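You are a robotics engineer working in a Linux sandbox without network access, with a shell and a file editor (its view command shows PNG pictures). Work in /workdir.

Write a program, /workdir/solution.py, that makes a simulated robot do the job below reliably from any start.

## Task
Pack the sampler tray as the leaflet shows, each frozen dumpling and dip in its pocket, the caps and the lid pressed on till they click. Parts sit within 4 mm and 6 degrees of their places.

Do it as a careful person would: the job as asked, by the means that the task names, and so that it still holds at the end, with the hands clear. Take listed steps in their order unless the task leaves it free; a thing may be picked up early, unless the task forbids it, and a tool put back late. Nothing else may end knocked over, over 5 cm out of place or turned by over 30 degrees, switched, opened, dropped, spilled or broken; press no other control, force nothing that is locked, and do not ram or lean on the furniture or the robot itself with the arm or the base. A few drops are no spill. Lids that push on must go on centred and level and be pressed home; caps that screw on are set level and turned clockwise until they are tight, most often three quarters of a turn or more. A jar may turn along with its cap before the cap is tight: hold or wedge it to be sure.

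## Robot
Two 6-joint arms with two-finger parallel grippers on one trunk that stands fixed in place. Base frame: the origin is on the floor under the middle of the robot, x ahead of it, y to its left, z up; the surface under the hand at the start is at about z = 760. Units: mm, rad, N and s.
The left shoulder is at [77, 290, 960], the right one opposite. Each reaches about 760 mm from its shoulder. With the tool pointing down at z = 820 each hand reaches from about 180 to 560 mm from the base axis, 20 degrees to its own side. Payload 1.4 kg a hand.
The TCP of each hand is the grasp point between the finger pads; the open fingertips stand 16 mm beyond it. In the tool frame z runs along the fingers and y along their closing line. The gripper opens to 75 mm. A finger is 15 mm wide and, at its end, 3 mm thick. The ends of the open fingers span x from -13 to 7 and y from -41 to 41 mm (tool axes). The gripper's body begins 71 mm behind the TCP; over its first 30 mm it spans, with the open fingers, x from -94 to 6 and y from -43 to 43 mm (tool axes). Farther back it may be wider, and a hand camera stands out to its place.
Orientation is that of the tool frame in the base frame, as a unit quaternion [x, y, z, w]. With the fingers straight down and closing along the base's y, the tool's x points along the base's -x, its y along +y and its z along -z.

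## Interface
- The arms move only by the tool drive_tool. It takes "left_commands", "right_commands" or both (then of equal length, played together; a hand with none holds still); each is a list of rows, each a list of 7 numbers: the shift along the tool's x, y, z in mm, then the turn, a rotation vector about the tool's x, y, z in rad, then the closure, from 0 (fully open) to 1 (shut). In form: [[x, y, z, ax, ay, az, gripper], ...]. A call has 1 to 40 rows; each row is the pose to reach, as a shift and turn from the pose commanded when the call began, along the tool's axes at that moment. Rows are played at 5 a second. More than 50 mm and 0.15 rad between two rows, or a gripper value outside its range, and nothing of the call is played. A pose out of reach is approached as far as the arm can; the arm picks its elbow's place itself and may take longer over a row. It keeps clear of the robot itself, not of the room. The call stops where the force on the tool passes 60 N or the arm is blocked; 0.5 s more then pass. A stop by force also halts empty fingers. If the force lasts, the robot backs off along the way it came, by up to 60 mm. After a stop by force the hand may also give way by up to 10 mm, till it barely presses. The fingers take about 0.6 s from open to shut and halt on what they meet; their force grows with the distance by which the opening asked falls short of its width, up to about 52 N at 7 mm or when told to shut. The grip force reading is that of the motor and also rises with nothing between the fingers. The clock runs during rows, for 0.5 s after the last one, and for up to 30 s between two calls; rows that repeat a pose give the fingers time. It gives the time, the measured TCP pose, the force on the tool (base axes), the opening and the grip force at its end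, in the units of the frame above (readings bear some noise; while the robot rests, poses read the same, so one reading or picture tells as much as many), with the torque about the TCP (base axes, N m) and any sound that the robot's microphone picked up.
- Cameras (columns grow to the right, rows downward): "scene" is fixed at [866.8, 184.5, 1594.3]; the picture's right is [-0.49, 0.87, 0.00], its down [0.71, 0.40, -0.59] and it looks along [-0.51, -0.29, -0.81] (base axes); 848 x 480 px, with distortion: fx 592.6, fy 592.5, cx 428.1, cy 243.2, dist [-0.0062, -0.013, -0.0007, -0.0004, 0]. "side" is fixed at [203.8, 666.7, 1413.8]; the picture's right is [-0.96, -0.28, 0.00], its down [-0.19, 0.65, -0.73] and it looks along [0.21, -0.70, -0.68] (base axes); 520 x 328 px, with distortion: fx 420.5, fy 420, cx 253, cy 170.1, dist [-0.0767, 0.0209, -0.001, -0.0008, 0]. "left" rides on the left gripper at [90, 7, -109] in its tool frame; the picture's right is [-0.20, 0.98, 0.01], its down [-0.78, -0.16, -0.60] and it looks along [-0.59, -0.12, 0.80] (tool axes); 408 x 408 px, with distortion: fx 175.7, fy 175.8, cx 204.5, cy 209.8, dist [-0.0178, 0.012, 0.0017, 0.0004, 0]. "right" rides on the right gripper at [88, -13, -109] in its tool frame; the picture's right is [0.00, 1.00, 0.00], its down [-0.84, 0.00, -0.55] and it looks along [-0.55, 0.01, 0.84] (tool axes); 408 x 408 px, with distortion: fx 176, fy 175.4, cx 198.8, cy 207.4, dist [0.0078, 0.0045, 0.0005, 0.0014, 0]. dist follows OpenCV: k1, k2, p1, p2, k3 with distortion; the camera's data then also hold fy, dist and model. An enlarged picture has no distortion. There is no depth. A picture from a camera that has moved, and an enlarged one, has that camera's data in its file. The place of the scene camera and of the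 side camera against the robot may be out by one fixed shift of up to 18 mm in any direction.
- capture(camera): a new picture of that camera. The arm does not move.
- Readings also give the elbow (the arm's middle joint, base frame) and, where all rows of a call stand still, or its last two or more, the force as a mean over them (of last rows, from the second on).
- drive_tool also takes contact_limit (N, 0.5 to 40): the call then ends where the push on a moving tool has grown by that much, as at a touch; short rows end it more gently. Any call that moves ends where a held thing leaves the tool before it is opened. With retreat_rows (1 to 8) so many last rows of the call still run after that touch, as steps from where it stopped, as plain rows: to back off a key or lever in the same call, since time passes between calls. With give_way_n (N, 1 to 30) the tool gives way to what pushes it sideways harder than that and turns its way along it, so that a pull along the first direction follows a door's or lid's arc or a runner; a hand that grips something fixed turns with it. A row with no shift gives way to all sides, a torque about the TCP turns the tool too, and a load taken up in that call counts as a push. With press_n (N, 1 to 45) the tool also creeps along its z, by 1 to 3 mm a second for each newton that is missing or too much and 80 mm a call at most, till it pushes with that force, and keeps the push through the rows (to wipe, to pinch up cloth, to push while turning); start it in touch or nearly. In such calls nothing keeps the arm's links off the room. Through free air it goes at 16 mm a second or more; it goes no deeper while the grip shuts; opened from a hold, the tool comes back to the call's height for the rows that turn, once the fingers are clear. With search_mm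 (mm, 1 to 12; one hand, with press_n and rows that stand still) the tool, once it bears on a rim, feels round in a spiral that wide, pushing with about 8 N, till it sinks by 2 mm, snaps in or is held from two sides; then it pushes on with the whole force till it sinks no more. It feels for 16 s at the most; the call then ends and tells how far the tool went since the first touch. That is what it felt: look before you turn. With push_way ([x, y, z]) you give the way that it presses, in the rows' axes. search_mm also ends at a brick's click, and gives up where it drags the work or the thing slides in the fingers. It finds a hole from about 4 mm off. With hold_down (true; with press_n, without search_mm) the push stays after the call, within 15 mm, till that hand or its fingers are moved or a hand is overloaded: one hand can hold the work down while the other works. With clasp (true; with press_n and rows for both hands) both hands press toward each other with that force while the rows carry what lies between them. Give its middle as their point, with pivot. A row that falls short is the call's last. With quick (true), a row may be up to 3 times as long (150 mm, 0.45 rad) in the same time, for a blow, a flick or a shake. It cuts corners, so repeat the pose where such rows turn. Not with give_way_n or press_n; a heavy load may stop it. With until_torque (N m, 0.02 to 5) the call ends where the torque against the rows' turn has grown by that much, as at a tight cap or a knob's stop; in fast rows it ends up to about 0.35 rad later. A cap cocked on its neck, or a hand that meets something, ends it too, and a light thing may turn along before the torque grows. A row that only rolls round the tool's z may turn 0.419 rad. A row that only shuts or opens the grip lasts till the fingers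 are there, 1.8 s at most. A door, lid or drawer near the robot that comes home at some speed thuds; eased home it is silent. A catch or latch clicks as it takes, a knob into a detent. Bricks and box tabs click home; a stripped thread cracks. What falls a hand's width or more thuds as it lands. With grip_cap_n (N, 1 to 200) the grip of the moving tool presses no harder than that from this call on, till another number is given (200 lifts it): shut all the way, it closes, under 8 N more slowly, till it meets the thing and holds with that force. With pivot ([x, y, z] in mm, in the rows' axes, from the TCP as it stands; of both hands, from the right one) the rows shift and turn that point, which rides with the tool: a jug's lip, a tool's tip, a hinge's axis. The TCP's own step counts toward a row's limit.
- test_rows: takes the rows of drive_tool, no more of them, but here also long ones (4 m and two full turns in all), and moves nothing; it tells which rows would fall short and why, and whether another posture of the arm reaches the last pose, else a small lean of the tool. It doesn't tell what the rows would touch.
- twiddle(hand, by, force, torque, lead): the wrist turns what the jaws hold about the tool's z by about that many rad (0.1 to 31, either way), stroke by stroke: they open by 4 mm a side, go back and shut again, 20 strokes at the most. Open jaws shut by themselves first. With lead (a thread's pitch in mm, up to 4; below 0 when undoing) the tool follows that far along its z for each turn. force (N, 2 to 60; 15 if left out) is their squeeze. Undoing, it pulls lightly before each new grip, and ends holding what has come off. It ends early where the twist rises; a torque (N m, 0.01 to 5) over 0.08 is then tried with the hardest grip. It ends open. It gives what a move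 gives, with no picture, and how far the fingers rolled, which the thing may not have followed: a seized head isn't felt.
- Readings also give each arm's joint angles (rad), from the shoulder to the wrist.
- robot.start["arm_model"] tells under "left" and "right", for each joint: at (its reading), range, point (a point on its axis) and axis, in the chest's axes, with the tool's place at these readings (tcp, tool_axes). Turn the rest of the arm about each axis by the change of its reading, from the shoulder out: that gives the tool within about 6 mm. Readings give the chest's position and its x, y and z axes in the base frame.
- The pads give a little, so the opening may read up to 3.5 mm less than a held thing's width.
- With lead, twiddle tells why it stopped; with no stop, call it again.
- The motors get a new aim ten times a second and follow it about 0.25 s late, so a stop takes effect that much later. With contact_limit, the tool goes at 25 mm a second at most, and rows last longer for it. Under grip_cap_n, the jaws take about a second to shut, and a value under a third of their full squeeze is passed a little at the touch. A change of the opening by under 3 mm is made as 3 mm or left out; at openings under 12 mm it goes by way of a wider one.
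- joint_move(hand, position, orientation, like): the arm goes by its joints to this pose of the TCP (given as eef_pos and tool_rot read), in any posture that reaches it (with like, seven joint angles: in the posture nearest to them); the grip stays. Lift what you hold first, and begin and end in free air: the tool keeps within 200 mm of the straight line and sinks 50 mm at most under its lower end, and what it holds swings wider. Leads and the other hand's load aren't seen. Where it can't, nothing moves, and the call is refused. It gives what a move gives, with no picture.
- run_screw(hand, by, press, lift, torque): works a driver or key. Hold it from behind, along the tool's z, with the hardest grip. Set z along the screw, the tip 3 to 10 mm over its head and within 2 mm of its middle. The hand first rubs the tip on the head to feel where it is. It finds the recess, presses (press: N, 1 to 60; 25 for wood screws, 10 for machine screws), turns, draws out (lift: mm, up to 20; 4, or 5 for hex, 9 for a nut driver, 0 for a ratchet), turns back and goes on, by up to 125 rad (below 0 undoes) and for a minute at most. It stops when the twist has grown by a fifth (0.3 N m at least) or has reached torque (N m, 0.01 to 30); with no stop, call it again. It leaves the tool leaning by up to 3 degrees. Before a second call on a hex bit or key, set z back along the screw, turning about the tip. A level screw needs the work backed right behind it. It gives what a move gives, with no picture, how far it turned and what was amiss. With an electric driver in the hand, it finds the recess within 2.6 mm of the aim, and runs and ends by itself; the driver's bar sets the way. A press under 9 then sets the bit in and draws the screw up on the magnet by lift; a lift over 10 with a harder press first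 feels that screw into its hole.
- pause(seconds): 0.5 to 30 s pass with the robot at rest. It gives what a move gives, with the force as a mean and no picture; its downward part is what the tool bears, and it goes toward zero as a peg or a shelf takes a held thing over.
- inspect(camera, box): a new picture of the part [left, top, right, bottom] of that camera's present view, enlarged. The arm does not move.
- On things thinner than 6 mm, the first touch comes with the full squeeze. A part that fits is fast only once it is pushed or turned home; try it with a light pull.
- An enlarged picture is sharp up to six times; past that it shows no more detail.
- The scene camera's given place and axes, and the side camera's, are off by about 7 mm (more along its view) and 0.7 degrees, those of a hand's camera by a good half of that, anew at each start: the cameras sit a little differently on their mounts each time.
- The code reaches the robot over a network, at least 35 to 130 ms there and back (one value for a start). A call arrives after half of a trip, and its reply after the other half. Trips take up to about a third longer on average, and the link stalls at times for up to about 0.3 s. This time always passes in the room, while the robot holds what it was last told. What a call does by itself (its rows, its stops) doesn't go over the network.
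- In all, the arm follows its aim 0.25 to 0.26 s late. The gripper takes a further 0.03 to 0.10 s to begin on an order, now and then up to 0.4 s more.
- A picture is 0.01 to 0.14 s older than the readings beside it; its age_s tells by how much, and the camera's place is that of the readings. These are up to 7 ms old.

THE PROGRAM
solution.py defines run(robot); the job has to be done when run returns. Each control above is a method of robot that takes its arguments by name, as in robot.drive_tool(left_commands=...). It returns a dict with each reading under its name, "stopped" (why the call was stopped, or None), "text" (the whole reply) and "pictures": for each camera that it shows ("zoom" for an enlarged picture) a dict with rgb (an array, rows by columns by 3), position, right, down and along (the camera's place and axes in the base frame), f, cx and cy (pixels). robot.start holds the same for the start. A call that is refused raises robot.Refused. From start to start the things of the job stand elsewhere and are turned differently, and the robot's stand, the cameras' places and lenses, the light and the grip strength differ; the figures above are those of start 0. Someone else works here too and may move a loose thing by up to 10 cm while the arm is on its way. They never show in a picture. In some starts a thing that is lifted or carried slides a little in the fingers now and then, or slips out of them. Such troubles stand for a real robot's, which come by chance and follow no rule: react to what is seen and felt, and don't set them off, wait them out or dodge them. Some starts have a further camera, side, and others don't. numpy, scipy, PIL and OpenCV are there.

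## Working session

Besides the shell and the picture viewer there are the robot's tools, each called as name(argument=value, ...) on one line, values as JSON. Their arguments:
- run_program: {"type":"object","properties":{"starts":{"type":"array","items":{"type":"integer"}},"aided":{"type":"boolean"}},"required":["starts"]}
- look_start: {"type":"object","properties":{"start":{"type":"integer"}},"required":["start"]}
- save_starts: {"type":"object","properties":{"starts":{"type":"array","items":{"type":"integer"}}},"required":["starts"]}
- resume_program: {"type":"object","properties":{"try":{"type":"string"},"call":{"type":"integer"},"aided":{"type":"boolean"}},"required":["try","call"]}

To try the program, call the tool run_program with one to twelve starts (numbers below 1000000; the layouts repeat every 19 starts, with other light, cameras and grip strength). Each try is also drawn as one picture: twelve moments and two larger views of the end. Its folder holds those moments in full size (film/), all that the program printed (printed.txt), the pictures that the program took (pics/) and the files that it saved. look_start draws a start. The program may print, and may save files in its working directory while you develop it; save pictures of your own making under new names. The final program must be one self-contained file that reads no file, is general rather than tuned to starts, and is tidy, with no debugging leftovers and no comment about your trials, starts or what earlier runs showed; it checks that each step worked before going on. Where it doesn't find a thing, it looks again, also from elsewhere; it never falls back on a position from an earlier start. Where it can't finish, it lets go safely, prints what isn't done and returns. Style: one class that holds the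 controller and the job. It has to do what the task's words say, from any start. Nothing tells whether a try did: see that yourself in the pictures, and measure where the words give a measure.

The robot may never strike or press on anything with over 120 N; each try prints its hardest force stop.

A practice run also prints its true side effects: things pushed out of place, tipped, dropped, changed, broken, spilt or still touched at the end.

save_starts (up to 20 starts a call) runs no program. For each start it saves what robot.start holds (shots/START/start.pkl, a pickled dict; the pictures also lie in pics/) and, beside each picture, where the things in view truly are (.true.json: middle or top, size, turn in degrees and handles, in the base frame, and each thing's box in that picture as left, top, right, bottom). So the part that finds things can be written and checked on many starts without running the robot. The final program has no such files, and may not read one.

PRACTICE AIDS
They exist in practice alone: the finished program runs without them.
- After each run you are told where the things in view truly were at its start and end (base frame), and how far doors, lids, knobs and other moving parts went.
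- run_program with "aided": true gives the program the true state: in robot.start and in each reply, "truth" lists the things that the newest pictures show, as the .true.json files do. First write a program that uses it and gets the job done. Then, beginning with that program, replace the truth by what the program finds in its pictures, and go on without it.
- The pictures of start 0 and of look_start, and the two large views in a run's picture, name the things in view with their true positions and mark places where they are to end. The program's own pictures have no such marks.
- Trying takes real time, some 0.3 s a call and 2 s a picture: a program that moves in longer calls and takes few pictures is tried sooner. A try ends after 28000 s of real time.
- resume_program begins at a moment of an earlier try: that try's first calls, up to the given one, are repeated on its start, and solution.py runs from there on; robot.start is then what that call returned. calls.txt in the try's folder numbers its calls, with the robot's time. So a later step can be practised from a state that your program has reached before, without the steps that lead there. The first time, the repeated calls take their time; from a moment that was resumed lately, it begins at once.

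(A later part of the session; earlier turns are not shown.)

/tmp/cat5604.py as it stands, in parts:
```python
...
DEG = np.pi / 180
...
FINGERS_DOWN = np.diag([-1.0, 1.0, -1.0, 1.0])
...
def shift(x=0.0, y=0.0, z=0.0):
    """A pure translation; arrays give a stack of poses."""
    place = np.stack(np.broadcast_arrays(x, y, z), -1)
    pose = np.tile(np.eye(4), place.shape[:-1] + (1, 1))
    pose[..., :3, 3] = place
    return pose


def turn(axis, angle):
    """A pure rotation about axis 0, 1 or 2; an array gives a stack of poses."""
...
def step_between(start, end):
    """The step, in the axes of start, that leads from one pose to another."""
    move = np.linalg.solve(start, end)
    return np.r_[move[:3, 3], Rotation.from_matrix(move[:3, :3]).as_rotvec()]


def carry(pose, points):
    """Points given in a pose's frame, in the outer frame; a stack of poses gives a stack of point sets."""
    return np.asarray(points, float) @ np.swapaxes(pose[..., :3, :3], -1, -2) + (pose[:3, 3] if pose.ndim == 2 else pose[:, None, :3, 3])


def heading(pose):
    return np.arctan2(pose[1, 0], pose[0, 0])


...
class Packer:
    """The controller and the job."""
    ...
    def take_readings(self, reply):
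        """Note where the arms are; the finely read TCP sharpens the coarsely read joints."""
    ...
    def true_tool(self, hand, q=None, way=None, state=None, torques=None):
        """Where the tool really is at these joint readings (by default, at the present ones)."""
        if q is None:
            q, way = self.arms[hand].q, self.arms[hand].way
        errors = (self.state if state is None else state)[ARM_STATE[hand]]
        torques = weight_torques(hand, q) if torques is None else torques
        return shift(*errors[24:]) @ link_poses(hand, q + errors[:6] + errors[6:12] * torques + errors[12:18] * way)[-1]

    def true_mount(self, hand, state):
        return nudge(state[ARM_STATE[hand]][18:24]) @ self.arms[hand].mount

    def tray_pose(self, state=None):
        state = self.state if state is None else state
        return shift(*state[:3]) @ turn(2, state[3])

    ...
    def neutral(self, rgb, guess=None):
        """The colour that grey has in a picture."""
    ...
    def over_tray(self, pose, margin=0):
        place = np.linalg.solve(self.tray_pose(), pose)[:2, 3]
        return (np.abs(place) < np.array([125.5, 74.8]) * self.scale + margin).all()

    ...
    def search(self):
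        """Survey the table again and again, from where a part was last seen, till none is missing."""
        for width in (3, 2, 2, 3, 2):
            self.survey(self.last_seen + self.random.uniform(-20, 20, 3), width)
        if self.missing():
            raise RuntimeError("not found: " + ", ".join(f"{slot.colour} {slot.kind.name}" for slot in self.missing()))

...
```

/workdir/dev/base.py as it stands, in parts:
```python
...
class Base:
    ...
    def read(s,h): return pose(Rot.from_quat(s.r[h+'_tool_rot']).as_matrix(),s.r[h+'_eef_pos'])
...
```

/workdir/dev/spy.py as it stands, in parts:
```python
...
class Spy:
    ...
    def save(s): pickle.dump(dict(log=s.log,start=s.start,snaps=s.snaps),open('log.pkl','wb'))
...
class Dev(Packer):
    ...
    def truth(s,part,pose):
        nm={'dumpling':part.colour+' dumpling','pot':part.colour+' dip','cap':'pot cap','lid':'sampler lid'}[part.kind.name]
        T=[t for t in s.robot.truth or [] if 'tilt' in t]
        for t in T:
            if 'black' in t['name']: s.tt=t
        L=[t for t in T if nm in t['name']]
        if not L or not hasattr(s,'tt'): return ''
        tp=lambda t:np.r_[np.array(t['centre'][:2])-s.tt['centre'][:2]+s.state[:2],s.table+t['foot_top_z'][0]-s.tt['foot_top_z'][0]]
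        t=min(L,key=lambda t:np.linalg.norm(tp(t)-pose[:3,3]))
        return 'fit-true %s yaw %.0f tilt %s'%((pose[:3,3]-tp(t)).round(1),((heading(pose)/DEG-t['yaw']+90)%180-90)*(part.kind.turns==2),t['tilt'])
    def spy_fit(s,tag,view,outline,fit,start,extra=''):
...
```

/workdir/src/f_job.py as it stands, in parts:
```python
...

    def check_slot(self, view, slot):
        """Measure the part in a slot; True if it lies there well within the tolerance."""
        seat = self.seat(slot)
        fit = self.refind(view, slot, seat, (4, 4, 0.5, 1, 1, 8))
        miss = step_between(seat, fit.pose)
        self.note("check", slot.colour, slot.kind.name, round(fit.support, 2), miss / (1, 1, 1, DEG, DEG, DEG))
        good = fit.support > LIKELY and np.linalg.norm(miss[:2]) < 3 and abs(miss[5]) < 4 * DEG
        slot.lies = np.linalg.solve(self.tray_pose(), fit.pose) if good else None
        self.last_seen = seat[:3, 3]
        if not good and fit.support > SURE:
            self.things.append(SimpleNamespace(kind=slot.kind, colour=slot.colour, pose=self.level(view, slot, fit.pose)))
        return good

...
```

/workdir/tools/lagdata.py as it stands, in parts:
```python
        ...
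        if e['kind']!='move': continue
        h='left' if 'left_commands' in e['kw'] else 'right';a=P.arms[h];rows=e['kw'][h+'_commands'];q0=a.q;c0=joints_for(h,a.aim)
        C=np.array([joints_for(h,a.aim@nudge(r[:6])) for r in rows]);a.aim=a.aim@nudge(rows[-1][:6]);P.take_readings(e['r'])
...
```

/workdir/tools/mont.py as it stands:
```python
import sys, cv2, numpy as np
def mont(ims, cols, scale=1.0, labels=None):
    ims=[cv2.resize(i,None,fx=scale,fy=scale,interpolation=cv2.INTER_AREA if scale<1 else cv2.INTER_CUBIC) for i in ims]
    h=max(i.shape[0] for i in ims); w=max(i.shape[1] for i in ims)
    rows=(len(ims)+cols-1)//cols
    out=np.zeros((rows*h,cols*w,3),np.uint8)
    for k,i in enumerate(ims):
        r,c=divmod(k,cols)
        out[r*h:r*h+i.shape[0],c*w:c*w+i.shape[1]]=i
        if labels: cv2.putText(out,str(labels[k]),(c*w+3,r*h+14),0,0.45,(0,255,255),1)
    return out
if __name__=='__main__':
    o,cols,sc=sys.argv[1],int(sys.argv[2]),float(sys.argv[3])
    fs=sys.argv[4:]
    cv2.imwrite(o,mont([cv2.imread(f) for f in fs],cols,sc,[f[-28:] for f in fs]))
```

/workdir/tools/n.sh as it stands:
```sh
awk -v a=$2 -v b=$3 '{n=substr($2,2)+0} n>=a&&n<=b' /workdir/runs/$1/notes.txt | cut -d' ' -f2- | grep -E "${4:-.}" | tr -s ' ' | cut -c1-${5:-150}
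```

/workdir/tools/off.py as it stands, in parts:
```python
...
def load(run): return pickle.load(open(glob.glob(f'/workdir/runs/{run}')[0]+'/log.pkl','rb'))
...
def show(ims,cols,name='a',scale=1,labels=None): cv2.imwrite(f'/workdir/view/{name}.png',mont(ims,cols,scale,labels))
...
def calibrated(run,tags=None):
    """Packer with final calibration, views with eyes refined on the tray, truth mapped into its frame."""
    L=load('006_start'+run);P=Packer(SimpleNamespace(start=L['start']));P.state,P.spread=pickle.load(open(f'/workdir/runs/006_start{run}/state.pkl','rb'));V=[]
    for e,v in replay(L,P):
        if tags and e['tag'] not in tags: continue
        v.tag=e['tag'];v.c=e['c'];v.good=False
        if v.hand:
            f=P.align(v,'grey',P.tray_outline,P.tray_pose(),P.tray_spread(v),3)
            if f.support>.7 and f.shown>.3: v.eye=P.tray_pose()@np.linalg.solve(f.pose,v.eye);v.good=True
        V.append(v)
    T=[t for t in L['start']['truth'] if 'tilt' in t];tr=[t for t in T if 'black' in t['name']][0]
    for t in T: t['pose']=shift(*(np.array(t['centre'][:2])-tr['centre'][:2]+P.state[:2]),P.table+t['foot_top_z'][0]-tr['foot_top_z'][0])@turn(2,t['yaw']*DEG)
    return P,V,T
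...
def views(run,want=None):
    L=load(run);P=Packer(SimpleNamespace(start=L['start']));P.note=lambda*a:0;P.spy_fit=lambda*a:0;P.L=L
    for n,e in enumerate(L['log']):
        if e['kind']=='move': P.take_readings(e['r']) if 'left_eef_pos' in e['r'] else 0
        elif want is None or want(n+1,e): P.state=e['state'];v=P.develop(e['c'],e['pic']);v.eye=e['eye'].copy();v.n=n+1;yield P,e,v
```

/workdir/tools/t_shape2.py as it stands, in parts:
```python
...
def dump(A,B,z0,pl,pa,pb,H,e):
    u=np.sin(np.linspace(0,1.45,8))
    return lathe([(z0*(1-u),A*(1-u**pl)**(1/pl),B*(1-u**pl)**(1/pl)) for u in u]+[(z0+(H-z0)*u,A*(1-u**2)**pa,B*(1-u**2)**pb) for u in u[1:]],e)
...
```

```bash
cd /workdir/tools; cat > bad.py <<'E'
import sys,re,glob,numpy as np
for d in sorted(glob.glob('/workdir/runs/%s*'%sys.argv[1])):
    N=open(d+'/notes.txt').read().split('\n');print(d[14:]);buf=[]
    for l in N:
        l=re.sub(' +',' ',l.partition(' ')[2])
        if ' STEP ' in l: buf=[l]
        elif 'SETBACK' in l:
            C=[x for x in buf if ' check ' in x];bad=[]
            for x in C:
                m=re.search(r'(\S+) \[(.*)\]',x);v=np.array(m[2].split(),float)
                if float(m[1])<=.5 or np.hypot(*v[:2])>3 or abs(v[5])>4: bad.append(x)
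            print('  ',buf[0],'|',' '.join([x.partition(']')[2] for x in buf if 'MOVE' in x])[:34],'| lowers',sum('lower 0' in x for x in buf),'|',(bad or buf[-1:])[0][:int(sys.argv[2]) if sys.argv[2:] else 90],len(bad) or '')
        else: buf.append(l)
E
python bad.py 016
```

```text
016_start19
   #291 STEP 2 white dumpling |  yaw -0 lean 0 pitch 12 cost 0.2 t | lowers 1 | #313 check white dumpling 1.0 [-2.82 -1.27 -0.39 0.04 0.44 -1.27] 1
016_start20
   #128 STEP 0 white dumpling |  yaw -0 lean 0 pitch 36 cost 1.7 t | lowers 0 | #141 settle 0 [ 0.4 1. -0.2 -0.1 0.2 0.1]  
   #167 STEP 1 white dumpling |  yaw -0 lean 0 pitch 12 cost 0.6 t | lowers 1 | #185 check white dumpling 1.0 [-3.28 0.07 -0.22 -0.03 0.13 -0.04] 1
   #311 STEP 5 green dumpling |  yaw 0 lean 6 pitch 12 cost 1.6 to | lowers 1 | #332 check green dumpling 0.97 [-3. 1.7 -0.31 -0.03 0.35 -2.25] 1
   #576 STEP 13 teal lid |  | lowers 0 | #582 check white dumpling 1.0 [-2.8 1.47 -0.43 0.64 0.25 3.27] 1
   #609 STEP 13 teal lid |  yaw 90 lean 0 pitch 24 cost 1.5 t | lowers 5 | #717 lower 5 [-1.71 4.43 4.78 1.03 0.37 -0.02] [-3.1, -2.7, 0.9] 59.2 
   #726 STEP 13 teal lid |  | lowers 0 | #737 check purple dumpling 0.8 [-3.38 -0.77 -0.1 -0.06 -0. -0.7 ] 1
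   #738 STEP 7 purple dumpling |  yaw -0 lean 0 pitch -6 cost 8.5 t | lowers 0 | #752 settle 7 [ 0.2 2.5 -5.5 -0.8 -0.6 -0.1] FAR 
   #753 STEP 7 purple dumpling |  | lowers 0 | #757 check white dumpling 1.0 [-2.96 0.7 -0.04 0.77 -0.01 -2.14] 3
016_start24
   #169 STEP 0 white dumpling |  yaw -0 lean 0 pitch 24 cost 0.9 t | lowers 1 | #202 check white dumpling 0.97 [-2.64 0.44 0.26 0.01 -0.18 -5.68] 1
   #266 STEP 2 white dumpling |  yaw -0 lean -6 pitch -0 cost 2.4  | lowers 1 | #297 check white dumpling 1.0 [ 3.05 1.08 0.49 0.16 -0.36 7.02] 1
   #360 STEP 4 green dumpling |  yaw 0 lean -3 pitch 6 cost 1.0 to | lowers 1 | #390 check green dumpling 0.92 [ 0.35 -1.97 -0.55 0.07 0.96 -4.86] 1
   #391 STEP 4 green dumpling |  yaw -0 lean -6 pitch 6 cost 2.1 t | lowers 1 | #418 check green dumpling 0.78 [-3.85 0.36 -0.03 -0.07 -0.04 -1.05] 1
   #706 STEP 12 white cap |  yaw -0 lean 0 pitch 30 cost 1.1 t | lowers 0 | #723 settle 5 [-0.6 0. 0.1 -0.2 -0.2 -0. ]  
   #724 STEP 12 white cap |  yaw -0 lean 0 pitch 30 cost 1.1 t | lowers 0 | #726 confirm_whitecap sup 0.45 shown 1.00 sur 1.2 [-20.4 -8.3 3.1 0. 0.1 -0. ] sc 0.16 fit 
   #781 STEP 13 teal lid |  | lowers 0 | #786 tray sup 0.69 shown 1.00 sur 0.5 [ 1.4 2.3 0.2 -0. -0.1 -0.1]  
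   #786 STEP 13 teal lid |  yaw 90 lean 0 pitch 48 cost 3.3 t | lowers 0 | #824 settle 6 [ 0.5 0.5 -0.3 -0.2 -1.1 0.1]  
   #825 STEP 13 teal lid |  | lowers 0 | #836 check purple dumpling 0.82 [-3.68 0.5 -0.15 0.17 -0.31 -2.68] 1
   #882 STEP 13 teal lid |  yaw 90 lean 0 pitch 36 cost 2.4 t | lowers 0 | #922 settle 7 [-1.1 -1.1 -0.1 0.3 0.3 -0.5]  
   #923 STEP 13 teal lid |  | lowers 0 | #927 check white dumpling 0.98 [ 3.4 -0.41 0.81 0.32 -1.56 0.24] 2
   #1005 STEP 13 teal lid |  yaw 90 lean 0 pitch 48 cost 3.3 t | lowers 0 | #1027 gripped 0.0 54.618951227152564 [-1.01 -1.97 -0.1 -0.02 0.01 -0.02] 
   #1029 STEP 13 teal lid |  | lowers 0 | #1034 tray sup 0.72 shown 1.00 sur 1.7 [ 3.3 2.5 0.8 0.1 -0.2 0.1]  
   #1034 STEP 13 teal lid |  | lowers 0 | #1038 tray sup 0.73 shown 1.00 sur 1.4 [ 0.3 0.2 1. -0. -0.1 -0. ]  
   #1038 STEP 13 teal lid |  | lowers 0 | #1042 check white dumpling 1.0 [-3.43 0.97 -0.41 0.38 0.18 1.72] 3
016_start26
   #206 STEP 0 white dumpling |  yaw -0 lean 9 pitch -0 cost 1.9 t | lowers 1 | #240 check white dumpling 0.78 [ 4.94 -1.88 0.36 -0.1 -0.48 -3.64] 1
   #241 STEP 0 white dumpling |  yaw -0 lean 9 pitch -0 cost 2.4 t | lowers 6 | #320 lower 5 [-4.64 -4.06 5.55 -0.58 1.57 0.27] [-2.4, -0.7, 5.6] 25.5 
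   #328 STEP 0 white dumpling |  yaw -0 lean -9 pitch 12 cost 3.6  | lowers 6 | #411 lower 5 [ 0.32 -2.71 7.63 -1.03 -0.04 0.08] [-2.6, 0.0, 4.2] 25.2 
   #421 STEP 0 white dumpling |  yaw -0 lean 12 pitch 6 cost 4.3 t | lowers 6 | #513 lower 5 [-0.52 3.89 2.61 0.79 -0.1 0.02] [2.8, 0.2, 3.1] 26.2 
016_start31
   #167 STEP 0 white dumpling |  yaw -0 lean -3 pitch 36 cost 2.2  | lowers 0 | #191 confirm_whitedumpling sup 0.43 shown 1.00 sur 1.5 [-8.2 0.2 2.6 0. 0.2 -3.8] sc 0.44  
   #192 STEP 0 white dumpling |  yaw -0 lean -3 pitch 36 cost 3.0  | lowers 0 | #231 settle 7 [-11.1 -3. -1.8 0.8 -1. -0.4] FAR 
   #335 STEP 1 white dumpling |  yaw -0 lean 6 pitch 36 cost 2.8 t | lowers 1 | #359 check white dumpling 0.87 [ 0.05 -0.04 -0.08 -0.02 0.15 4.35] 1
   #416 STEP 2 white dumpling |  yaw -0 lean 0 pitch 18 cost 0.8 t | lowers 0 | #419 confirm_whitedumpling sup 0.32 shown 1.00 sur 1.8 [-16.4 12.2 -3.3 -0. -0. 20.3] sc 0 
   #510 STEP 4 green dumpling |  yaw -0 lean 0 pitch 42 cost 6.4 t | lowers 1 | #541 check green dumpling 0.78 [-0.31 0.48 0.01 -0.11 0.18 -4.18] 1
   #542 STEP 4 green dumpling |  yaw 0 lean 3 pitch 36 cost 8.0 to | lowers 1 | #571 check green dumpling 0.85 [-1.9 1.31 -0.14 0.01 -0.26 5.35] 1
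   #571 STEP 4 green dumpling |  yaw -0 lean 0 pitch 30 cost 8.0 t | lowers 1 | #597 check green dumpling 0.78 [-2.47 1.75 -0.05 0.01 -0.34 0.29] 1
   #702 STEP 5 green dumpling |  yaw -0 lean 0 pitch 6 cost 0.1 to | lowers 1 | #727 check green dumpling 0.82 [ 3.32 0.2 -0.01 -0.01 -0.01 4.56] 1
   #750 STEP 6 purple dumpling |  yaw -0 lean -6 pitch 30 cost 7.7  | lowers 0 | #771 settle 0 [-0.1 -0.7 0.8 0.1 -0.2 -0.1]  
   #1036 STEP 13 teal lid |  | lowers 0 | #1043 check green dumpling 0.83 [ 4.76 -0.03 -0.06 -0.01 -0.15 -1.45] 1
   #1079 STEP 13 teal lid |  | lowers 0 | #1084 check white dumpling 1.0 [-2.98 1.37 0.16 0.26 0.96 -1.79] 3
   #1090 STEP 2 white dumpling |  yaw -0 lean -6 pitch 6 cost 2.3 t | lowers 1 | #1112 check white dumpling 1.0 [-3.79 2.7 -0.04 0.03 -0.01 2.43] 1
   #1201 STEP 13 teal lid |  | lowers 0 | #1205 tray sup 0.85 shown 0.97 sur 1.4 [ 1.5 4.6 -0.8 -0.2 0. -0.1]  
016_start33
   #175 STEP 1 white dumpling |  yaw -0 lean 0 pitch 18 cost 0.5 t | lowers 1 | #201 check white dumpling 0.98 [3.39 1.51 0.04 0.03 0.03 4.36] 1
016_start48
016_start53
   #187 STEP 1 white dumpling |  yaw 0 lean 9 pitch 42 cost 4.1 to | lowers 0 | #201 settle 1 [ 0.6 -0.7 0.4 0. -0.1 -0.1]  
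   #202 STEP 1 white dumpling |  yaw 0 lean 9 pitch 42 cost 4.2 to | lowers 0 | #218 settle 3 [-0.2 -0.4 0.8 0.5 -0.7 -0.2]  
   #662 STEP 13 teal lid |  yaw 90 lean 0 pitch 24 cost 1.5 t | lowers 2 | #721 check teal lid 0.63 [-0.29 -2.01 0.12 0.16 0.3 -5.57] 1
   #721 STEP 13 teal lid |  | lowers 0 | #731 tray sup 0.68 shown 0.83 sur 1.6 [-1. 2.1 -0.4 -0. 0.2 0.2]  
   #731 STEP 13 teal lid |  | lowers 0 | #737 check green dumpling 0.0 [ 0.61 -1.96 -0.06 -0.3 0.1 -2.72] 2
016_start55
016_start56
   #464 STEP 4 green dumpling |  yaw 0 lean -3 pitch 6 cost 1.3 to | lowers 0 | #469 confirm_greendumpling sup 0.00 shown 1.00 sur 0.4 [ 2.4 -0.4 0.1 0. 0. 3.6] sc 0.02 f 
   #704 STEP 13 teal lid |  | lowers 0 | #709 check white dumpling 1.0 [-2.85 0.97 -0.15 0.16 0.4 -0.07] 1
   #736 STEP 13 teal lid |  | lowers 0 | #745 check purple dumpling 0.89 [ 0.33 -0.31 0.31 -0.05 0.39 4.21] 1
```

```bash
cd /workdir/tools; cat > t_rel.py <<'E'
from off import *
rows=[]
for d in sorted(glob.glob('/workdir/runs/%s*'%sys.argv[1])):
    run=os.path.basename(d);L=load(run);P=Packer(SimpleNamespace(start=L['start']));hold=None;T=[]
    for n,e in enumerate(L['log']):
        if e['kind']=='move':
            P.take_readings(e['r']);h='left' if 'left_commands' in e['kw'] else 'right';T.append((P.true_tool(h),e['kw'][h+'_commands'][-1][6],P.arms[h].q[2],P.arms[h].gap));continue
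        P.state=e['state']
        for f in e['fits']:
            if f['who']=='held' and f['kind']=='dumpling':
                P.state=([x for x in L['log'][n+1:] if x['kind']=='pic']+[e])[0]['state']
                hold=np.linalg.solve(e['eye']@np.linalg.inv(P.true_mount(e['c'],P.state)),f['pose']);T=[];tray=P.tray_pose()
            if f['who']=='confirm': hold=None
            if f['who']=='check_slot' and hold is not None and any(t[1]<1 for t in T):
                k=[t[1]<1 for t in T].index(True);low=T[k-2][0]@hold;P.state=([x for x in L['log'][n+1:] if x['kind']=='pic']+[e])[0]['state']
                seat=tray@np.linalg.solve(P.tray_pose(),f['start']);flip=turn(2,np.pi*(seat[:3,0]@low[:3,0]<0));U=np.array([1,1,1,DEG,DEG,DEG])
                a=step_between(seat@flip,low)/U;b=step_between(f['start']@flip,f['pose']@flip)/U;o=step_between(low,T[k][0]@hold)/U
                g=Rotation.from_matrix((np.linalg.inv(hold)@FINGERS_DOWN)[:3,:3]).as_euler('ZXY',degrees=True);dt=step_between(seat@flip,f['start']@flip)
                rows.append(np.r_[int(run[9:]),n+1,g[0],g[1],-g[2],T[k][2]/DEG,a[[0,1,2,5]],o[[0,1,2]],b[[0,1,5]],dt[:2],hold[:2,3]]);hold=None
R=np.array(rows);np.save('/tmp/rel.npy',R)
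print('run n | gyaw lean pitch q3 | low x y z yaw | open x y z | check x y yaw | dtray | hold');print('mean',R.mean(0)[2:]);print('sd',R.std(0)[2:])
d=R[:,13:16]-R[:,[6,7,9]];print('check-low mean',d.mean(0),'sd',d.std(0))
for r,x in zip(R,d):
    if abs(x[0])>2 or abs(x[2])>3: print(*[int(round(v)) for v in r[:6]],'|',r[6:10].round(1),r[10:13].round(1),r[13:16].round(1),r[16:18].round(1),r[18:].round(1))
E
python t_rel.py 016 | tr -s ' '
```

```text
run n | gyaw lean pitch q3 | low x y z yaw | open x y z | check x y yaw | dtray | hold
mean [-0.12 -0.03 13.24 59.58 -0.01 0.05 0.06 0.03 0.23 0.17 1.1 -0.4 0.09 0. -0.12 -0.13 3.05 -0.04]
sd [ 1.22 4.88 12.44 19.74 0.85 0.89 1.24 0.14 0.64 1.24 1.3 1.69 1.05 1.88 0.72 1.27 3.09 1.04]
check-low mean [-0.39 0.04 -0.03] sd [1.59 1.05 1.88]
19 263 -1 6 23 40 | [0.4 1.5 1.4 0.2] [-0.6 -0.5 0.7] [-0.9 -1.4 -2.9] [ 0.2 -0.2] [ 5.5 -1.3]
19 313 -1 -1 12 87 | [-0.7 -0.5 0.6 0.1] [ 0.1 -0. 0.1] [-2.8 -1.3 -1.3] [-0.1 -0.1] [3. 0.]
19 333 0 0 6 82 | [ 0.6 0.7 1.6 -0.2] [ 0.2 -0.1 0.5] [-1.9 0.9 1. ] [-0.2 -0.1] [ 2.6 -0. ]
19 385 0 -6 0 47 | [-1.2 -0.6 0.2 0.1] [0.9 0.9 0.4] [ 2. 1.5 -1.4] [-0.4 -0.4] [-0.9 1.2]
20 185 1 0 11 42 | [ 0.6 -0.4 -0.9 0.1] [-0.2 0.1 1.7] [-3.3 0.1 -0. ] [0. 0.1] [ 2.7 -0.3]
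20 332 0 6 13 52 | [-0.3 0.8 -0.3 0.2] [0.1 0.2 1.4] [-3. 1.7 -2.3] [ 0.8 -7.6] [ 3.3 -1.4]
24 202 -5 -1 23 44 | [0.3 0.4 0.2 0.2] [0.7 0.3 2.7] [-2.6 0.4 -5.7] [-1.7 -0.2] [5.1 0.6]
24 297 -1 -6 -2 57 | [ 1. -0. 1.3 -0.1] [1.7 0.3 2.1] [3. 1.1 7. ] [-3.7 -3.2] [-0. 0.7]
24 328 -1 0 14 90 | [-0.6 -1.4 0.3 -0. ] [-0.2 -0.3 -0. ] [ 2.2 -1.1 0.9] [ 0.4 -0.8] [2.9 0.5]
24 390 1 -3 7 70 | [-1.1 -0.4 -1.3 -0.2] [ 0.6 -0. 0.9] [ 0.3 -2. -4.9] [-0. 0.] [1.6 0.6]
24 418 0 -6 9 72 | [ 0.9 0.8 -0.2 -0.1] [-0.1 -0.2 -0.3] [-3.8 0.4 -1.1] [-0. 0.] [3.9 1.6]
24 561 -1 -1 21 50 | [-0.7 1.6 -0.6 0.2] [ 0.2 -0.4 0.4] [-2.8 0.4 -2.9] [0. 0.7] [4. 0.3]
24 882 0 0 18 39 | [-1. -0.5 -0.4 -0.1] [1.3 0.1 2.5] [ 1.3 -0.6 -0.3] [-0.8 -0.7] [5.8 0.2]
26 240 1 9 0 43 | [-0.2 -2.1 3.4 0.1] [ 0.2 -0.4 0.1] [ 4.9 -1.9 -3.6] [-0. 0.] [ 1.1 -2. ]
31 359 1 5 37 40 | [0.7 1.2 1.3 0. ] [0.1 1.1 1.2] [ 0.1 -0. 4.4] [-0.2 -0. ] [ 8.5 -1. ]
31 450 0 3 24 59 | [ 0.3 1.2 -0.6 0.1] [-0.6 -0.6 0.3] [-2.3 0.1 -1.8] [-0.5 -0.3] [ 4.4 -0.8]
31 541 -1 0 43 47 | [0.1 0.4 0.8 0. ] [ 0. -0.9 -0.3] [-0.3 0.5 -4.2] [0.3 0.1] [7.6 0.4]
31 571 1 2 38 57 | [ 0.8 1.9 -0.3 0.1] [ 1.9 -3.1 7.1] [ 1.9 -1.3 5.3] [0.4 0.5] [ 7.2 -0.8]
31 597 1 -1 33 60 | [0.1 0.7 0.3 0.2] [ 0.4 -1. 2.6] [ 2.5 -1.8 0.3] [0.2 0.3] [3.6 0.1]
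31 727 0 1 6 70 | [ 0. -1.3 1.1 -0. ] [-0.5 0.6 0.9] [-3.3 -0.2 4.6] [-0.3 0.5] [ 2.4 -0.2]
31 1112 0 -6 7 50 | [ 0.3 -1. 1. -0.1] [ 1.4 -1.6 3.4] [ 3.8 -2.7 2.4] [0.2 0.5] [1.9 1.2]
33 201 -1 -1 19 96 | [-0.6 -2. -0.8 0.4] [-0.1 -1.8 0.1] [-3.4 -1.5 4.4] [0.4 2.2] [ 6.3 -0.7]
33 249 1 -2 10 71 | [ 0.9 -1.5 -1.3 -0. ] [-0.4 -0.1 0.4] [-1.9 -0.9 0.4] [-0.1 -0. ] [2.1 0.2]
55 325 0 0 12 60 | [ 0.9 0.1 -0.2 -0.1] [-1.2 -0.3 0.8] [-1.7 -0. 0.1] [-0.2 0. ] [ 4. -0.2]
55 394 1 6 -1 70 | [-0.1 0.1 1.1 0. ] [-0.1 -0. 0.5] [-2.4 0.3 0.9] [-0.1 -0.6] [-2.3 -1.7]
56 424 0 3 12 75 | [-0.6 0.4 -1.7 0.1] [-0.2 -0. 0.6] [-2.8 0.9 -0.5] [-0.2 0. ] [ 4.3 -0.8]
56 548 0 6 0 63 | [ 0.2 -0.5 1.1 0. ] [0.3 0.3 0.3] [-0.8 0.1 3.4] [-0. 0.5] [ 3.1 -1.3]
```

```bash
cd /workdir/tools; cat > t_rel2.py <<'E'
from off import *
A={'held':[],'check_slot':[]}
for d in sorted(glob.glob('/workdir/runs/%s*'%sys.argv[1])):
    run=os.path.basename(d);L=load(run);P=Packer(SimpleNamespace(start=L['start']))
    if run[-2:] in('26','48'): continue
    for n,e in enumerate(L['log']):
        if e['kind']=='move': continue
        for f in e['fits']:
            if f['who'] in A and f['kind']=='dumpling' and f['support']>.7:
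                P.state=([x for x in L['log'][n+1:] if x['kind']=='pic']+[e])[0]['state']
                if not P.over_tray(f['pose']): continue
                T=[t for t in e['truth'] if 'black' in t['name']];Q=[t for t in e['truth'] if f['colour']+' dumpling' in t['name'] and 'tilt' in t]
                if not T or not Q: continue
                mid=carry(f['pose'],(0,0,15))[:2]-P.state[:2];t=min(Q,key=lambda t:np.linalg.norm(np.subtract(t['centre'],T[0]['centre'])[:2]-mid))
                pose=f['pose']@turn(2,np.pi*((f['pose'][:3,3]-e['eye'][:3,3])@f['pose'][:3,0]>0))
                dd=(mid-np.subtract(t['centre'],T[0]['centre'])[:2])@pose[:2,:2];dy=((heading(pose)-P.state[3])/DEG-t['yaw']+T[0]['yaw']+90)%180-90
                dz=f['pose'][2,3]-P.state[2]-(t['foot_top_z'][0]-T[0]['foot_top_z'][1])
                A[f['who']].append([*dd,dz,dy,t['tilt'],np.arcsin(pose[2,0])/DEG,np.arcsin(pose[2,1])/DEG,*(step_between(f['start'],f['pose'])[[0,1]]*np.sign(pose[0,:2]@f['pose'][0,:2])),t['foot_top_z'][0]-T[0]['foot_top_z'][1],int(run[9:])])
for k,R in A.items():
    R=np.array(R);R=R[np.abs(R[:,:2]).max(1)<8];print(k,len(R),'dx dy dz dyaw truetilt pitch roll ox oy truefoot','\n mean',R.mean(0),'\n sd',R.std(0),'\n tilt hist',np.bincount(R[:,4].astype(int)),np.corrcoef(R[:,0],R[:,7])[0,1])
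    for r in np.unique(R[:,-1]): print('   ',r,R[R[:,-1]==r].mean(0)[:5],R[R[:,-1]==r].std(0)[:4])
E
python t_rel2.py 016 | tr -s ' '; python - <<'E'
import numpy as np
np.set_printoptions(precision=2,suppress=True,linewidth=170)
R=np.load('/tmp/rel.npy');d=R[:,13:16]-R[:,[6,7,9]]
N='run n gyaw lean pitch q3 lx ly lz lyaw ox oy oz cx cy cyaw tx ty hx hy'.split()
for nm,v in(('dx',d[:,0]),('dy',d[:,1]),('dyaw',d[:,2]),('|dx|',abs(d[:,0])),('|dyaw|',abs(d[:,2]))):
    print(nm,{N[i]:round(np.corrcoef(v,R[:,i])[0,1],2).item() for i in (2,3,4,5,6,7,8,10,11,12,16,17,18,19)})
E
```

```text
held 238 dx dy dz dyaw truetilt pitch roll ox oy truefoot 
 mean [-0.43 0.16 -0.4 -0.28 1. 0.11 -0.13 0.13 0. 24.73 34.06] 
 sd [ 1.36 1.02 1.57 0.74 0.75 0.69 0.49 0.35 0.36 20.22 13.42] 
 tilt hist [ 53 143 32 8 2] 0.05380816314643145
 19.0 [-0.99 -0.1 -0.43 -0.13 0.73] [1.24 0.36 1.1 0.62]
 20.0 [-0.5 0.1 -0.06 -0.24 0.85] [0.8 0.41 0.78 0.41]
 24.0 [ 0.79 0.4 -0.48 -0.39 1.19] [1.67 1.41 2.76 0.79]
 31.0 [-0.87 0.2 -0.33 -0.19 1. ] [1.16 1.44 0.96 0.67]
 33.0 [-1.11 0.08 -1.24 -0.59 0.7 ] [1.4 0.53 1.4 1.07]
 53.0 [ 0.06 -0.06 0.12 -0.15 1.41] [0.75 0.6 0.65 0.94]
 55.0 [-0.66 0.39 -1.06 -0.32 0.89] [0.47 0.41 0.57 0.44]
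 56.0 [-0.61 -0.01 -0.06 -0.38 1.08] [1.13 0.3 1.76 0.73]
check_slot 299 dx dy dz dyaw truetilt pitch roll ox oy truefoot 
 mean [ 0.06 -0.05 0.57 -0.13 0. -0.11 -0.01 0.27 0.01 -6.77 33.74] 
 sd [ 0.93 0.77 0.61 0.47 0. 0.42 0.29 1.58 1.07 0.42 14.07] 
 tilt hist [299] 0.3185109081643606
 19.0 [-0.13 0.16 0.38 -0.17 0. ] [0.59 0.49 0.24 0.38]
 20.0 [-0.04 0.02 0.27 -0.04 0. ] [1.1 0.85 0.23 0.45]
 24.0 [ 0.35 -0.26 1.17 -0.17 0. ] [1.24 0.58 0.53 0.4 ]
 31.0 [-0.17 -0.11 -0.04 -0.25 0. ] [0.95 0.94 0.34 0.55]
 33.0 [-0.04 0.24 0.86 -0.22 0. ] [0.35 0.33 0.19 0.43]
 53.0 [ 0.17 -0.39 0.71 0.04 0. ] [0.57 1.17 0.16 0.51]
 55.0 [-0.06 0.39 -0.5 0.02 0. ] [0.51 0.36 0.14 0.43]
 56.0 [ 0. 0.17 0.88 -0.16 0. ] [0.44 0.36 0.23 0.44]
dx {'gyaw': 0.1, 'lean': -0.11, 'pitch': 0.02, 'q3': -0.21, 'lx': -0.15, 'ly': -0.15, 'lz': 0.09, 'ox': 0.33, 'oy': -0.14, 'oz': 0.2, 'tx': -0.09, 'ty': 0.06, 'hx': -0.05, 'hy': 0.13}
dy {'gyaw': 0.01, 'lean': 0.01, 'pitch': -0.28, 'q3': -0.01, 'lx': -0.29, 'ly': -0.43, 'lz': -0.02, 'ox': -0.07, 'oy': 0.32, 'oz': -0.2, 'tx': -0.09, 'ty': -0.22, 'hx': -0.24, 'hy': -0.03}
dyaw {'gyaw': 0.14, 'lean': -0.05, 'pitch': -0.17, 'q3': 0.18, 'lx': 0.1, 'ly': -0.1, 'lz': 0.02, 'ox': 0.13, 'oy': -0.04, 'oz': 0.13, 'tx': -0.27, 'ty': 0.01, 'hx': -0.1, 'hy': -0.02}
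|dx| {'gyaw': 0.02, 'lean': 0.03, 'pitch': -0.06, 'q3': -0.03, 'lx': 0.12, 'ly': -0.22, 'lz': 0.11, 'ox': -0.04, 'oy': -0.07, 'oz': -0.02, 'tx': 0.0, 'ty': -0.06, 'hx': 0.01, 'hy': -0.04}
|dyaw| {'gyaw': -0.09, 'lean': -0.01, 'pitch': 0.12, 'q3': -0.14, 'lx': 0.04, 'ly': 0.01, 'lz': 0.22, 'ox': 0.17, 'oy': -0.17, 'oz': 0.16, 'tx': -0.29, 'ty': -0.09, 'hx': 0.11, 'hy': -0.02}
```

```bash
cd /workdir/tools; for a in "20 128 141" "24 706 726" "24 795 824" "24 1010 1027" "53 187 201" "31 750 771" "31 167 191"; do set -- $a; echo == $a; sh n.sh 016_start$1 $2 $3 'MOVE|confirm|settle|grip' 135 | sed 's/confirm_//; s/shown //; s/fit-true/ft/'; done
```

```text
== 20 128 141
#128 MOVE left [401. 295. 771.] yaw -0 lean 0 pitch 36 cost 1.7 to slot
#131 whitedumpling sup 0.87 1.00 sur 0.5 [ 2.5 -1.9 0.8 0. -0. -0.7] sc 0.91 ft [-0.1 0.5 -1.2] yaw -0 tilt 0
#132 settle 0 [-0.5 1.1 -0.4 -0.1 0.2 -0.1] 
#133 whitedumpling sup 0.75 1.00 sur 0.7 [ 2.8 0.1 -1.2 0. 0.1 -1.1] sc 0.70 ft [ 2.7 0.5 -2.5] yaw -1 tilt 0
#136 settle 2 [-0.2 -0.9 0.1 -0. -0.1 -0.2] 
#137 whitedumpling sup 0.73 1.00 sur 0.6 [-12.9 3.7 0.6 -0.1 0.1 -3.3] sc 0.59 ft [-10. 4.6 -1.9] yaw -5 tilt 0
#139 settle 1 [-0.3 -0.7 0.2 0. -0.2 -0.1] 
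#140 whitedumpling sup 0.75 1.00 sur 0.8 [13.1 -3. -1.3 -0. 0.1 4.8] sc 0.44 ft [ 2.7 0.4 -3.1] yaw 0 tilt 0
#141 settle 0 [ 0.4 1. -0.2 -0.1 0.2 0.1] 
== 24 706 726
#706 MOVE right [ 412. -131. 760.] yaw -0 lean 0 pitch 30 cost 1.1 to slot
#709 whitecap sup 1.00 1.00 sur 1.3 [ 1.2 3.2 -3.2 -0.1 -0.2 0. ] sc 0.89 ft [ 3.2 -1.3 0.7] yaw 0 tilt 0
#710 settle 0 [-0.8 -0.9 -0.8 0.2 0. 0.3] 
#711 whitecap sup 0.58 1.00 sur 0.8 [ 4.2 -8.1 -1.9 0.1 0.1 -0. ] sc 0.11 ft [-15.2 -58.4 -1.2] yaw 0 tilt 0
#712 settle 0 [-0.4 0.8 -0. 0. -0.1 0. ] 
#713 whitecap sup 0.50 1.00 sur 0.5 [ 4.9 -5.1 0.8 0.1 -0. -0. ] sc 0.10 ft [ -8.8 -61.5 -0.4] yaw 0 tilt 0
#716 settle 2 [-0.2 0.1 -0.2 -0.3 -0.4 0.1] 
#717 whitecap sup 0.60 0.88 sur 0.2 [-11.2 -8.6 -0.2 -0. -0. -0. ] sc 0.11 ft [-16.4 -73.5 -0.6] yaw 0 tilt 0
#723 settle 5 [-0.6 0. 0.1 -0.2 -0.2 -0. ] 
#724 MOVE right [ 417. -148. 755.] yaw -0 lean 0 pitch 30 cost 1.1 to slot
#726 whitecap sup 0.45 1.00 sur 1.2 [-20.4 -8.3 3.1 0. 0.1 -0. ] sc 0.16 ft [-32.6 -88.3 2.4] yaw 0 tilt 0
== 24 795 824
#797 MOVE right [ 651. -207. 761.] yaw 90 lean 0 pitch 48 cost 3.3 to slot
#800 teallid sup 0.97 1.00 sur 0.7 [-0.7 -5.2 0.3 0. -0. 0.9] sc 0.78 ft [ 1. -6.8 4.9] yaw 1 tilt 0
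#802 settle 1 [-0. -0.6 0.5 0.3 -0. -0.3] 
#803 teallid sup 0.67 1.00 sur 1.2 [ -1.6 -20.9 1.7 0. -0.2 -5.4] sc 0.53 ft [-12. -23.3 6.6] yaw -4 tilt 0
#807 settle 3 [ 0.1 0. 0.3 -0.4 -0.3 0.2] 
#808 teallid sup 0.77 0.88 sur 0.5 [ 14.5 -27.4 -0.9 -0. -0.1 17.6] sc 0.28 ft [-18.2 -53.7 5.7] yaw 13 tilt 0
#816 settle 7 [-0.7 -0.2 -1.7 0. 0.3 0.3] 
#817 teallid sup 0.79 0.80 sur 0.5 [-24.7 48.4 -1.4 -0. -0. -11.3] sc 0.24 ft [-23.3 0.4 4.3] yaw 2 tilt 0
#824 settle 6 [ 0.5 0.5 -0.3 -0.2 -1.1 0.1] 
== 24 1010 1027
#1016 MOVE right [ 645. -209. 762.] yaw 90 lean 0 pitch 48 cost 3.3 to slot
#1019 teallid sup 0.85 1.00 sur 0.2 [ 0.3 1.2 -0.5 -0. 0. -0.7] sc 0.75 ft [-6.2 -4.8 5.5] yaw 1 tilt 0
#1021 settle 1 [-1.3 -1.2 -0.3 0.1 -0.3 -0.2] 
#1022 teallid sup 0.70 1.00 sur 0.8 [ 0.4 -4.7 1.2 0. -0. 4.1] sc 0.46 ft [-8.5 -9. 6.7] yaw 6 tilt 0
#1025 settle 2 [ 0.1 -0.1 -0.2 0.3 -0.7 -0.3] 
#1026 teallid sup 0.70 1.00 sur 0.2 [ 0.3 0.2 -0.2 0. -0.1 -1.3] sc 0.34 ft [-8.1 -8.9 6.5] yaw 4 tilt 0
#1027 gripped 0.0 54.618951227152564 [-1.01 -1.97 -0.1 -0.02 0.01 -0.02]
== 53 187 201
#187 MOVE left [516. 183. 761.] yaw 0 lean 9 pitch 42 cost 4.1 to slot
#190 whitedumpling sup 0.67 1.00 sur 1.7 [ 5.3 0.9 -4.6 -0. 0. -0.8] sc 0.66 ft [ 1.8 -3.5 -6.4] yaw -1 tilt 0
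#192 settle 1 [-0.5 -0.3 0.1 -0.1 -0.4 0.2] 
#193 whitedumpling sup 0.75 1.00 sur 0.3 [ 0.7 -1.2 -0.2 0. -0. -4.1] sc 0.74 ft [ 0.2 -2. -4.6] yaw -5 tilt 0
#195 settle 1 [ 0. -0.7 -0.5 0.2 0.4 -0.1] 
#196 whitedumpling sup 0.68 1.00 sur 1.4 [ -6.9 -0.9 -1.6 -0.1 -0.1 -11.1] sc 0.68 ft [-2.6 4.8 -6.1] yaw -16 tilt 
#198 settle 1 [ 0.1 0. -0. 0.1 0.2 0. ] 
#199 whitedumpling sup 0.73 1.00 sur 1.5 [8.4 2.5 2. 0. 0. 2.1] sc 0.55 ft [-0.5 1.6 -2.5] yaw -14 tilt 0
#201 settle 1 [ 0.6 -0.7 0.4 0. -0.1 -0.1] 
== 31 750 771
#750 MOVE right [475. 112. 768.] yaw -0 lean -6 pitch 30 cost 7.7 to slot
#752 purpledumpling sup 0.63 1.00 sur 1.4 [22. 1.7 -3. -0. 0. 11.3] sc 0.37 ft [-0.8 4.3 -6.7] yaw 13 tilt 0
#754 settle 1 [-1.1 1.6 -0.5 -0. 0.4 -0.2] 
#755 purpledumpling sup 0.65 1.00 sur 0.7 [ 4.1 2.3 -0.8 0. 0.1 -2.3] sc 0.67 ft [-2.1 8.8 -7.6] yaw 11 tilt 0
#763 settle 7 [-2.9 -1.2 -2.9 -0.2 -0.5 0.1] 
#764 purpledumpling sup 0.65 1.00 sur 1.9 [-4. 0.2 4.9 0. 0.2 -2.5] sc 0.68 ft [-3.4 4.9 -2.7] yaw 8 tilt 0
#769 settle 4 [-0.6 -0.4 0.5 0.1 -0.9 0.1] 
#770 purpledumpling sup 0.87 1.00 sur 1.3 [-3.2 -1.6 3.1 -0.1 0.1 -7.4] sc 0.76 ft [-2.8 1.4 0.4] yaw 1 tilt 0
#771 settle 0 [-0.1 -0.7 0.8 0.1 -0.2 -0.1] 
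== 31 167 191
#167 MOVE right [477. 186. 769.] yaw -0 lean -3 pitch 36 cost 2.2 to slot
#170 whitedumpling sup 0.80 1.00 sur 1.7 [11.7 -5.7 4.2 0. -0. 0.3] sc 0.71 ft [ 9.1 11.5 2.2] yaw -1 tilt 0
#172 settle 1 [ 1.1 0. 1.4 0.1 -0.3 0.1] 
#173 whitedumpling sup 0.72 1.00 sur 2.0 [-8.4 -0.7 5. -0.1 -0. 4.2] sc 0.72 ft [8.4 8.1 3.7] yaw 3 tilt 0
#181 settle 7 [-4.1 -1.1 -0.8 0.9 -0.6 -0.1] 
#182 whitedumpling sup 0.78 1.00 sur 1.2 [ 6. -0.3 -0.3 -0.1 0.1 12.3] sc 0.66 ft [11.2 19.7 -1.6] yaw 17 tilt 0
#190 settle 7 [-4.7 -1.7 -1.2 0.4 -0. -0.3] 
#191 whitedumpling sup 0.43 1.00 sur 1.5 [-8.2 0.2 2.6 0. 0.2 -3.8] sc 0.44 ft [10.1 11.6 1. ] yaw 13 tilt 0
```

```bash
cd /workdir/tools; cat > vw.py <<'E'
from off import *
fs=[]
for a in sys.argv[1:]:
    if '_start' in a: run=a;continue
    n,_,k=a.partition(':');lo,_,hi=n.partition('-')
    for i in range(int(lo),int(hi or lo)+1): fs+=sorted(glob.glob(f'/workdir/runs/{run}/v{i:04d}_*{k}*.jpg'))
show([cv2.imread(f) for f in fs],4,'a',1,[os.path.basename(f)[1:-4] for f in fs]);print(len(fs))
E
python vw.py 016_start20 137 140 016_start24 711 717 803 808 1026 016_start53 196 016_start31 752 764 182 191
```

```text
12
```

View /workdir/view/a.png

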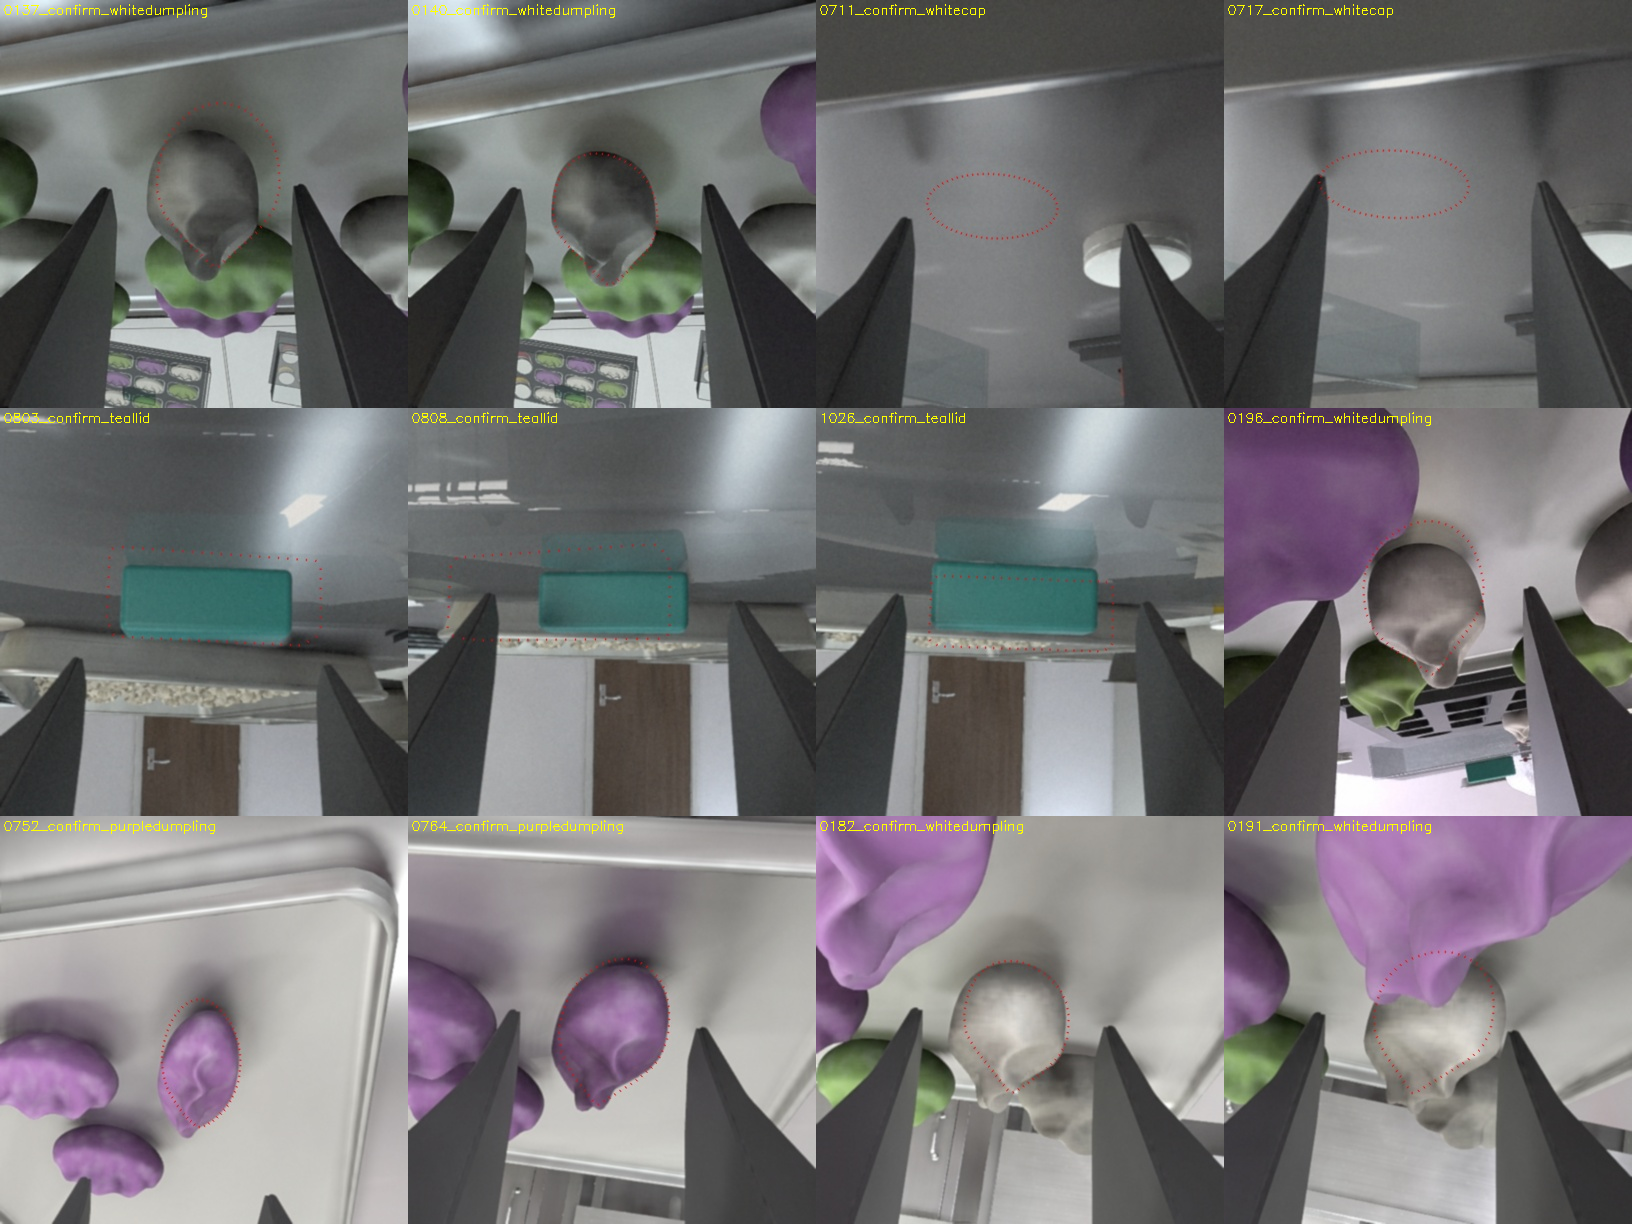

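```bash
cd /workdir && cp -r src /tmp/src_v3 && cd tools && cat > t_cache.py <<'E'
from off import *
# cache part views (raw pictures + eye + expected pose + truth)
out=[]
for d in sorted(glob.glob('/workdir/runs/%s_start*'%sys.argv[1])):
    run=os.path.basename(d);tt=None
    for P,e,v in views(run,lambda n,e:any(f['who'] in('confirm','check_slot','locate','held') for f in e['fits'])):
        T=[t for t in e['truth'] if 'tilt' in t];tt=([t for t in T if 'black' in t['name']]+[tt or [t for t in P.L['start']['truth'] if 'black' in t['name']][0]])[0]
        f=[f for f in e['fits'] if f['who'] in('confirm','check_slot','locate','held')][0]
        nm={'dumpling':f['colour']+' dumpling','pot':f['colour']+' dip','cap':'pot cap','lid':'sampler lid'}[f['kind']]
        tp=lambda t:shift(*(np.array(t['centre'][:2])-tt['centre'][:2]+P.state[:2]),P.table+t['foot_top_z'][0]-tt['foot_top_z'][0])@turn(2,t['yaw']*DEG)
        Q=[tp(t) for t in T if nm in t['name']]
        out.append(dict(run=run,n=v.n,pic={k:e['pic'][k] for k in('rgb','position','right','down','along','f','cx','cy')},eye=v.eye,clear=e['clear'],neutral=P.neutral(v.rgb,P.neutral(P.lenses[v.hand].rgb)),fit=f,state=P.state[:5],true=min(Q,key=lambda p:np.linalg.norm((p-f['start'])[:3,3])) if Q else None,all=[tp(t) for t in T],q=v.q,gap=P.arms[v.hand].gap))
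pickle.dump(out,open('/tmp/parts%s.pkl'%sys.argv[1],'wb'));print(len(out))
E
time python t_cache.py 016; ls -la /tmp/parts016.pkl; free -g | head -2; df -h /workdir /tmp | tail -2
```

```text
1632
-rw-r--r-- 1 agent agent 855216110 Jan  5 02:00 /tmp/parts016.pkl
               total        used        free      shared  buff/cache   available
Mem:               3           0           1           0           1           3
/dev/vda        252G  7.1G   75G   9% /
/dev/vda        252G  7.1G   75G   9% /
real	0m29.273s
user	0m27.130s
sys	0m2.073s
```

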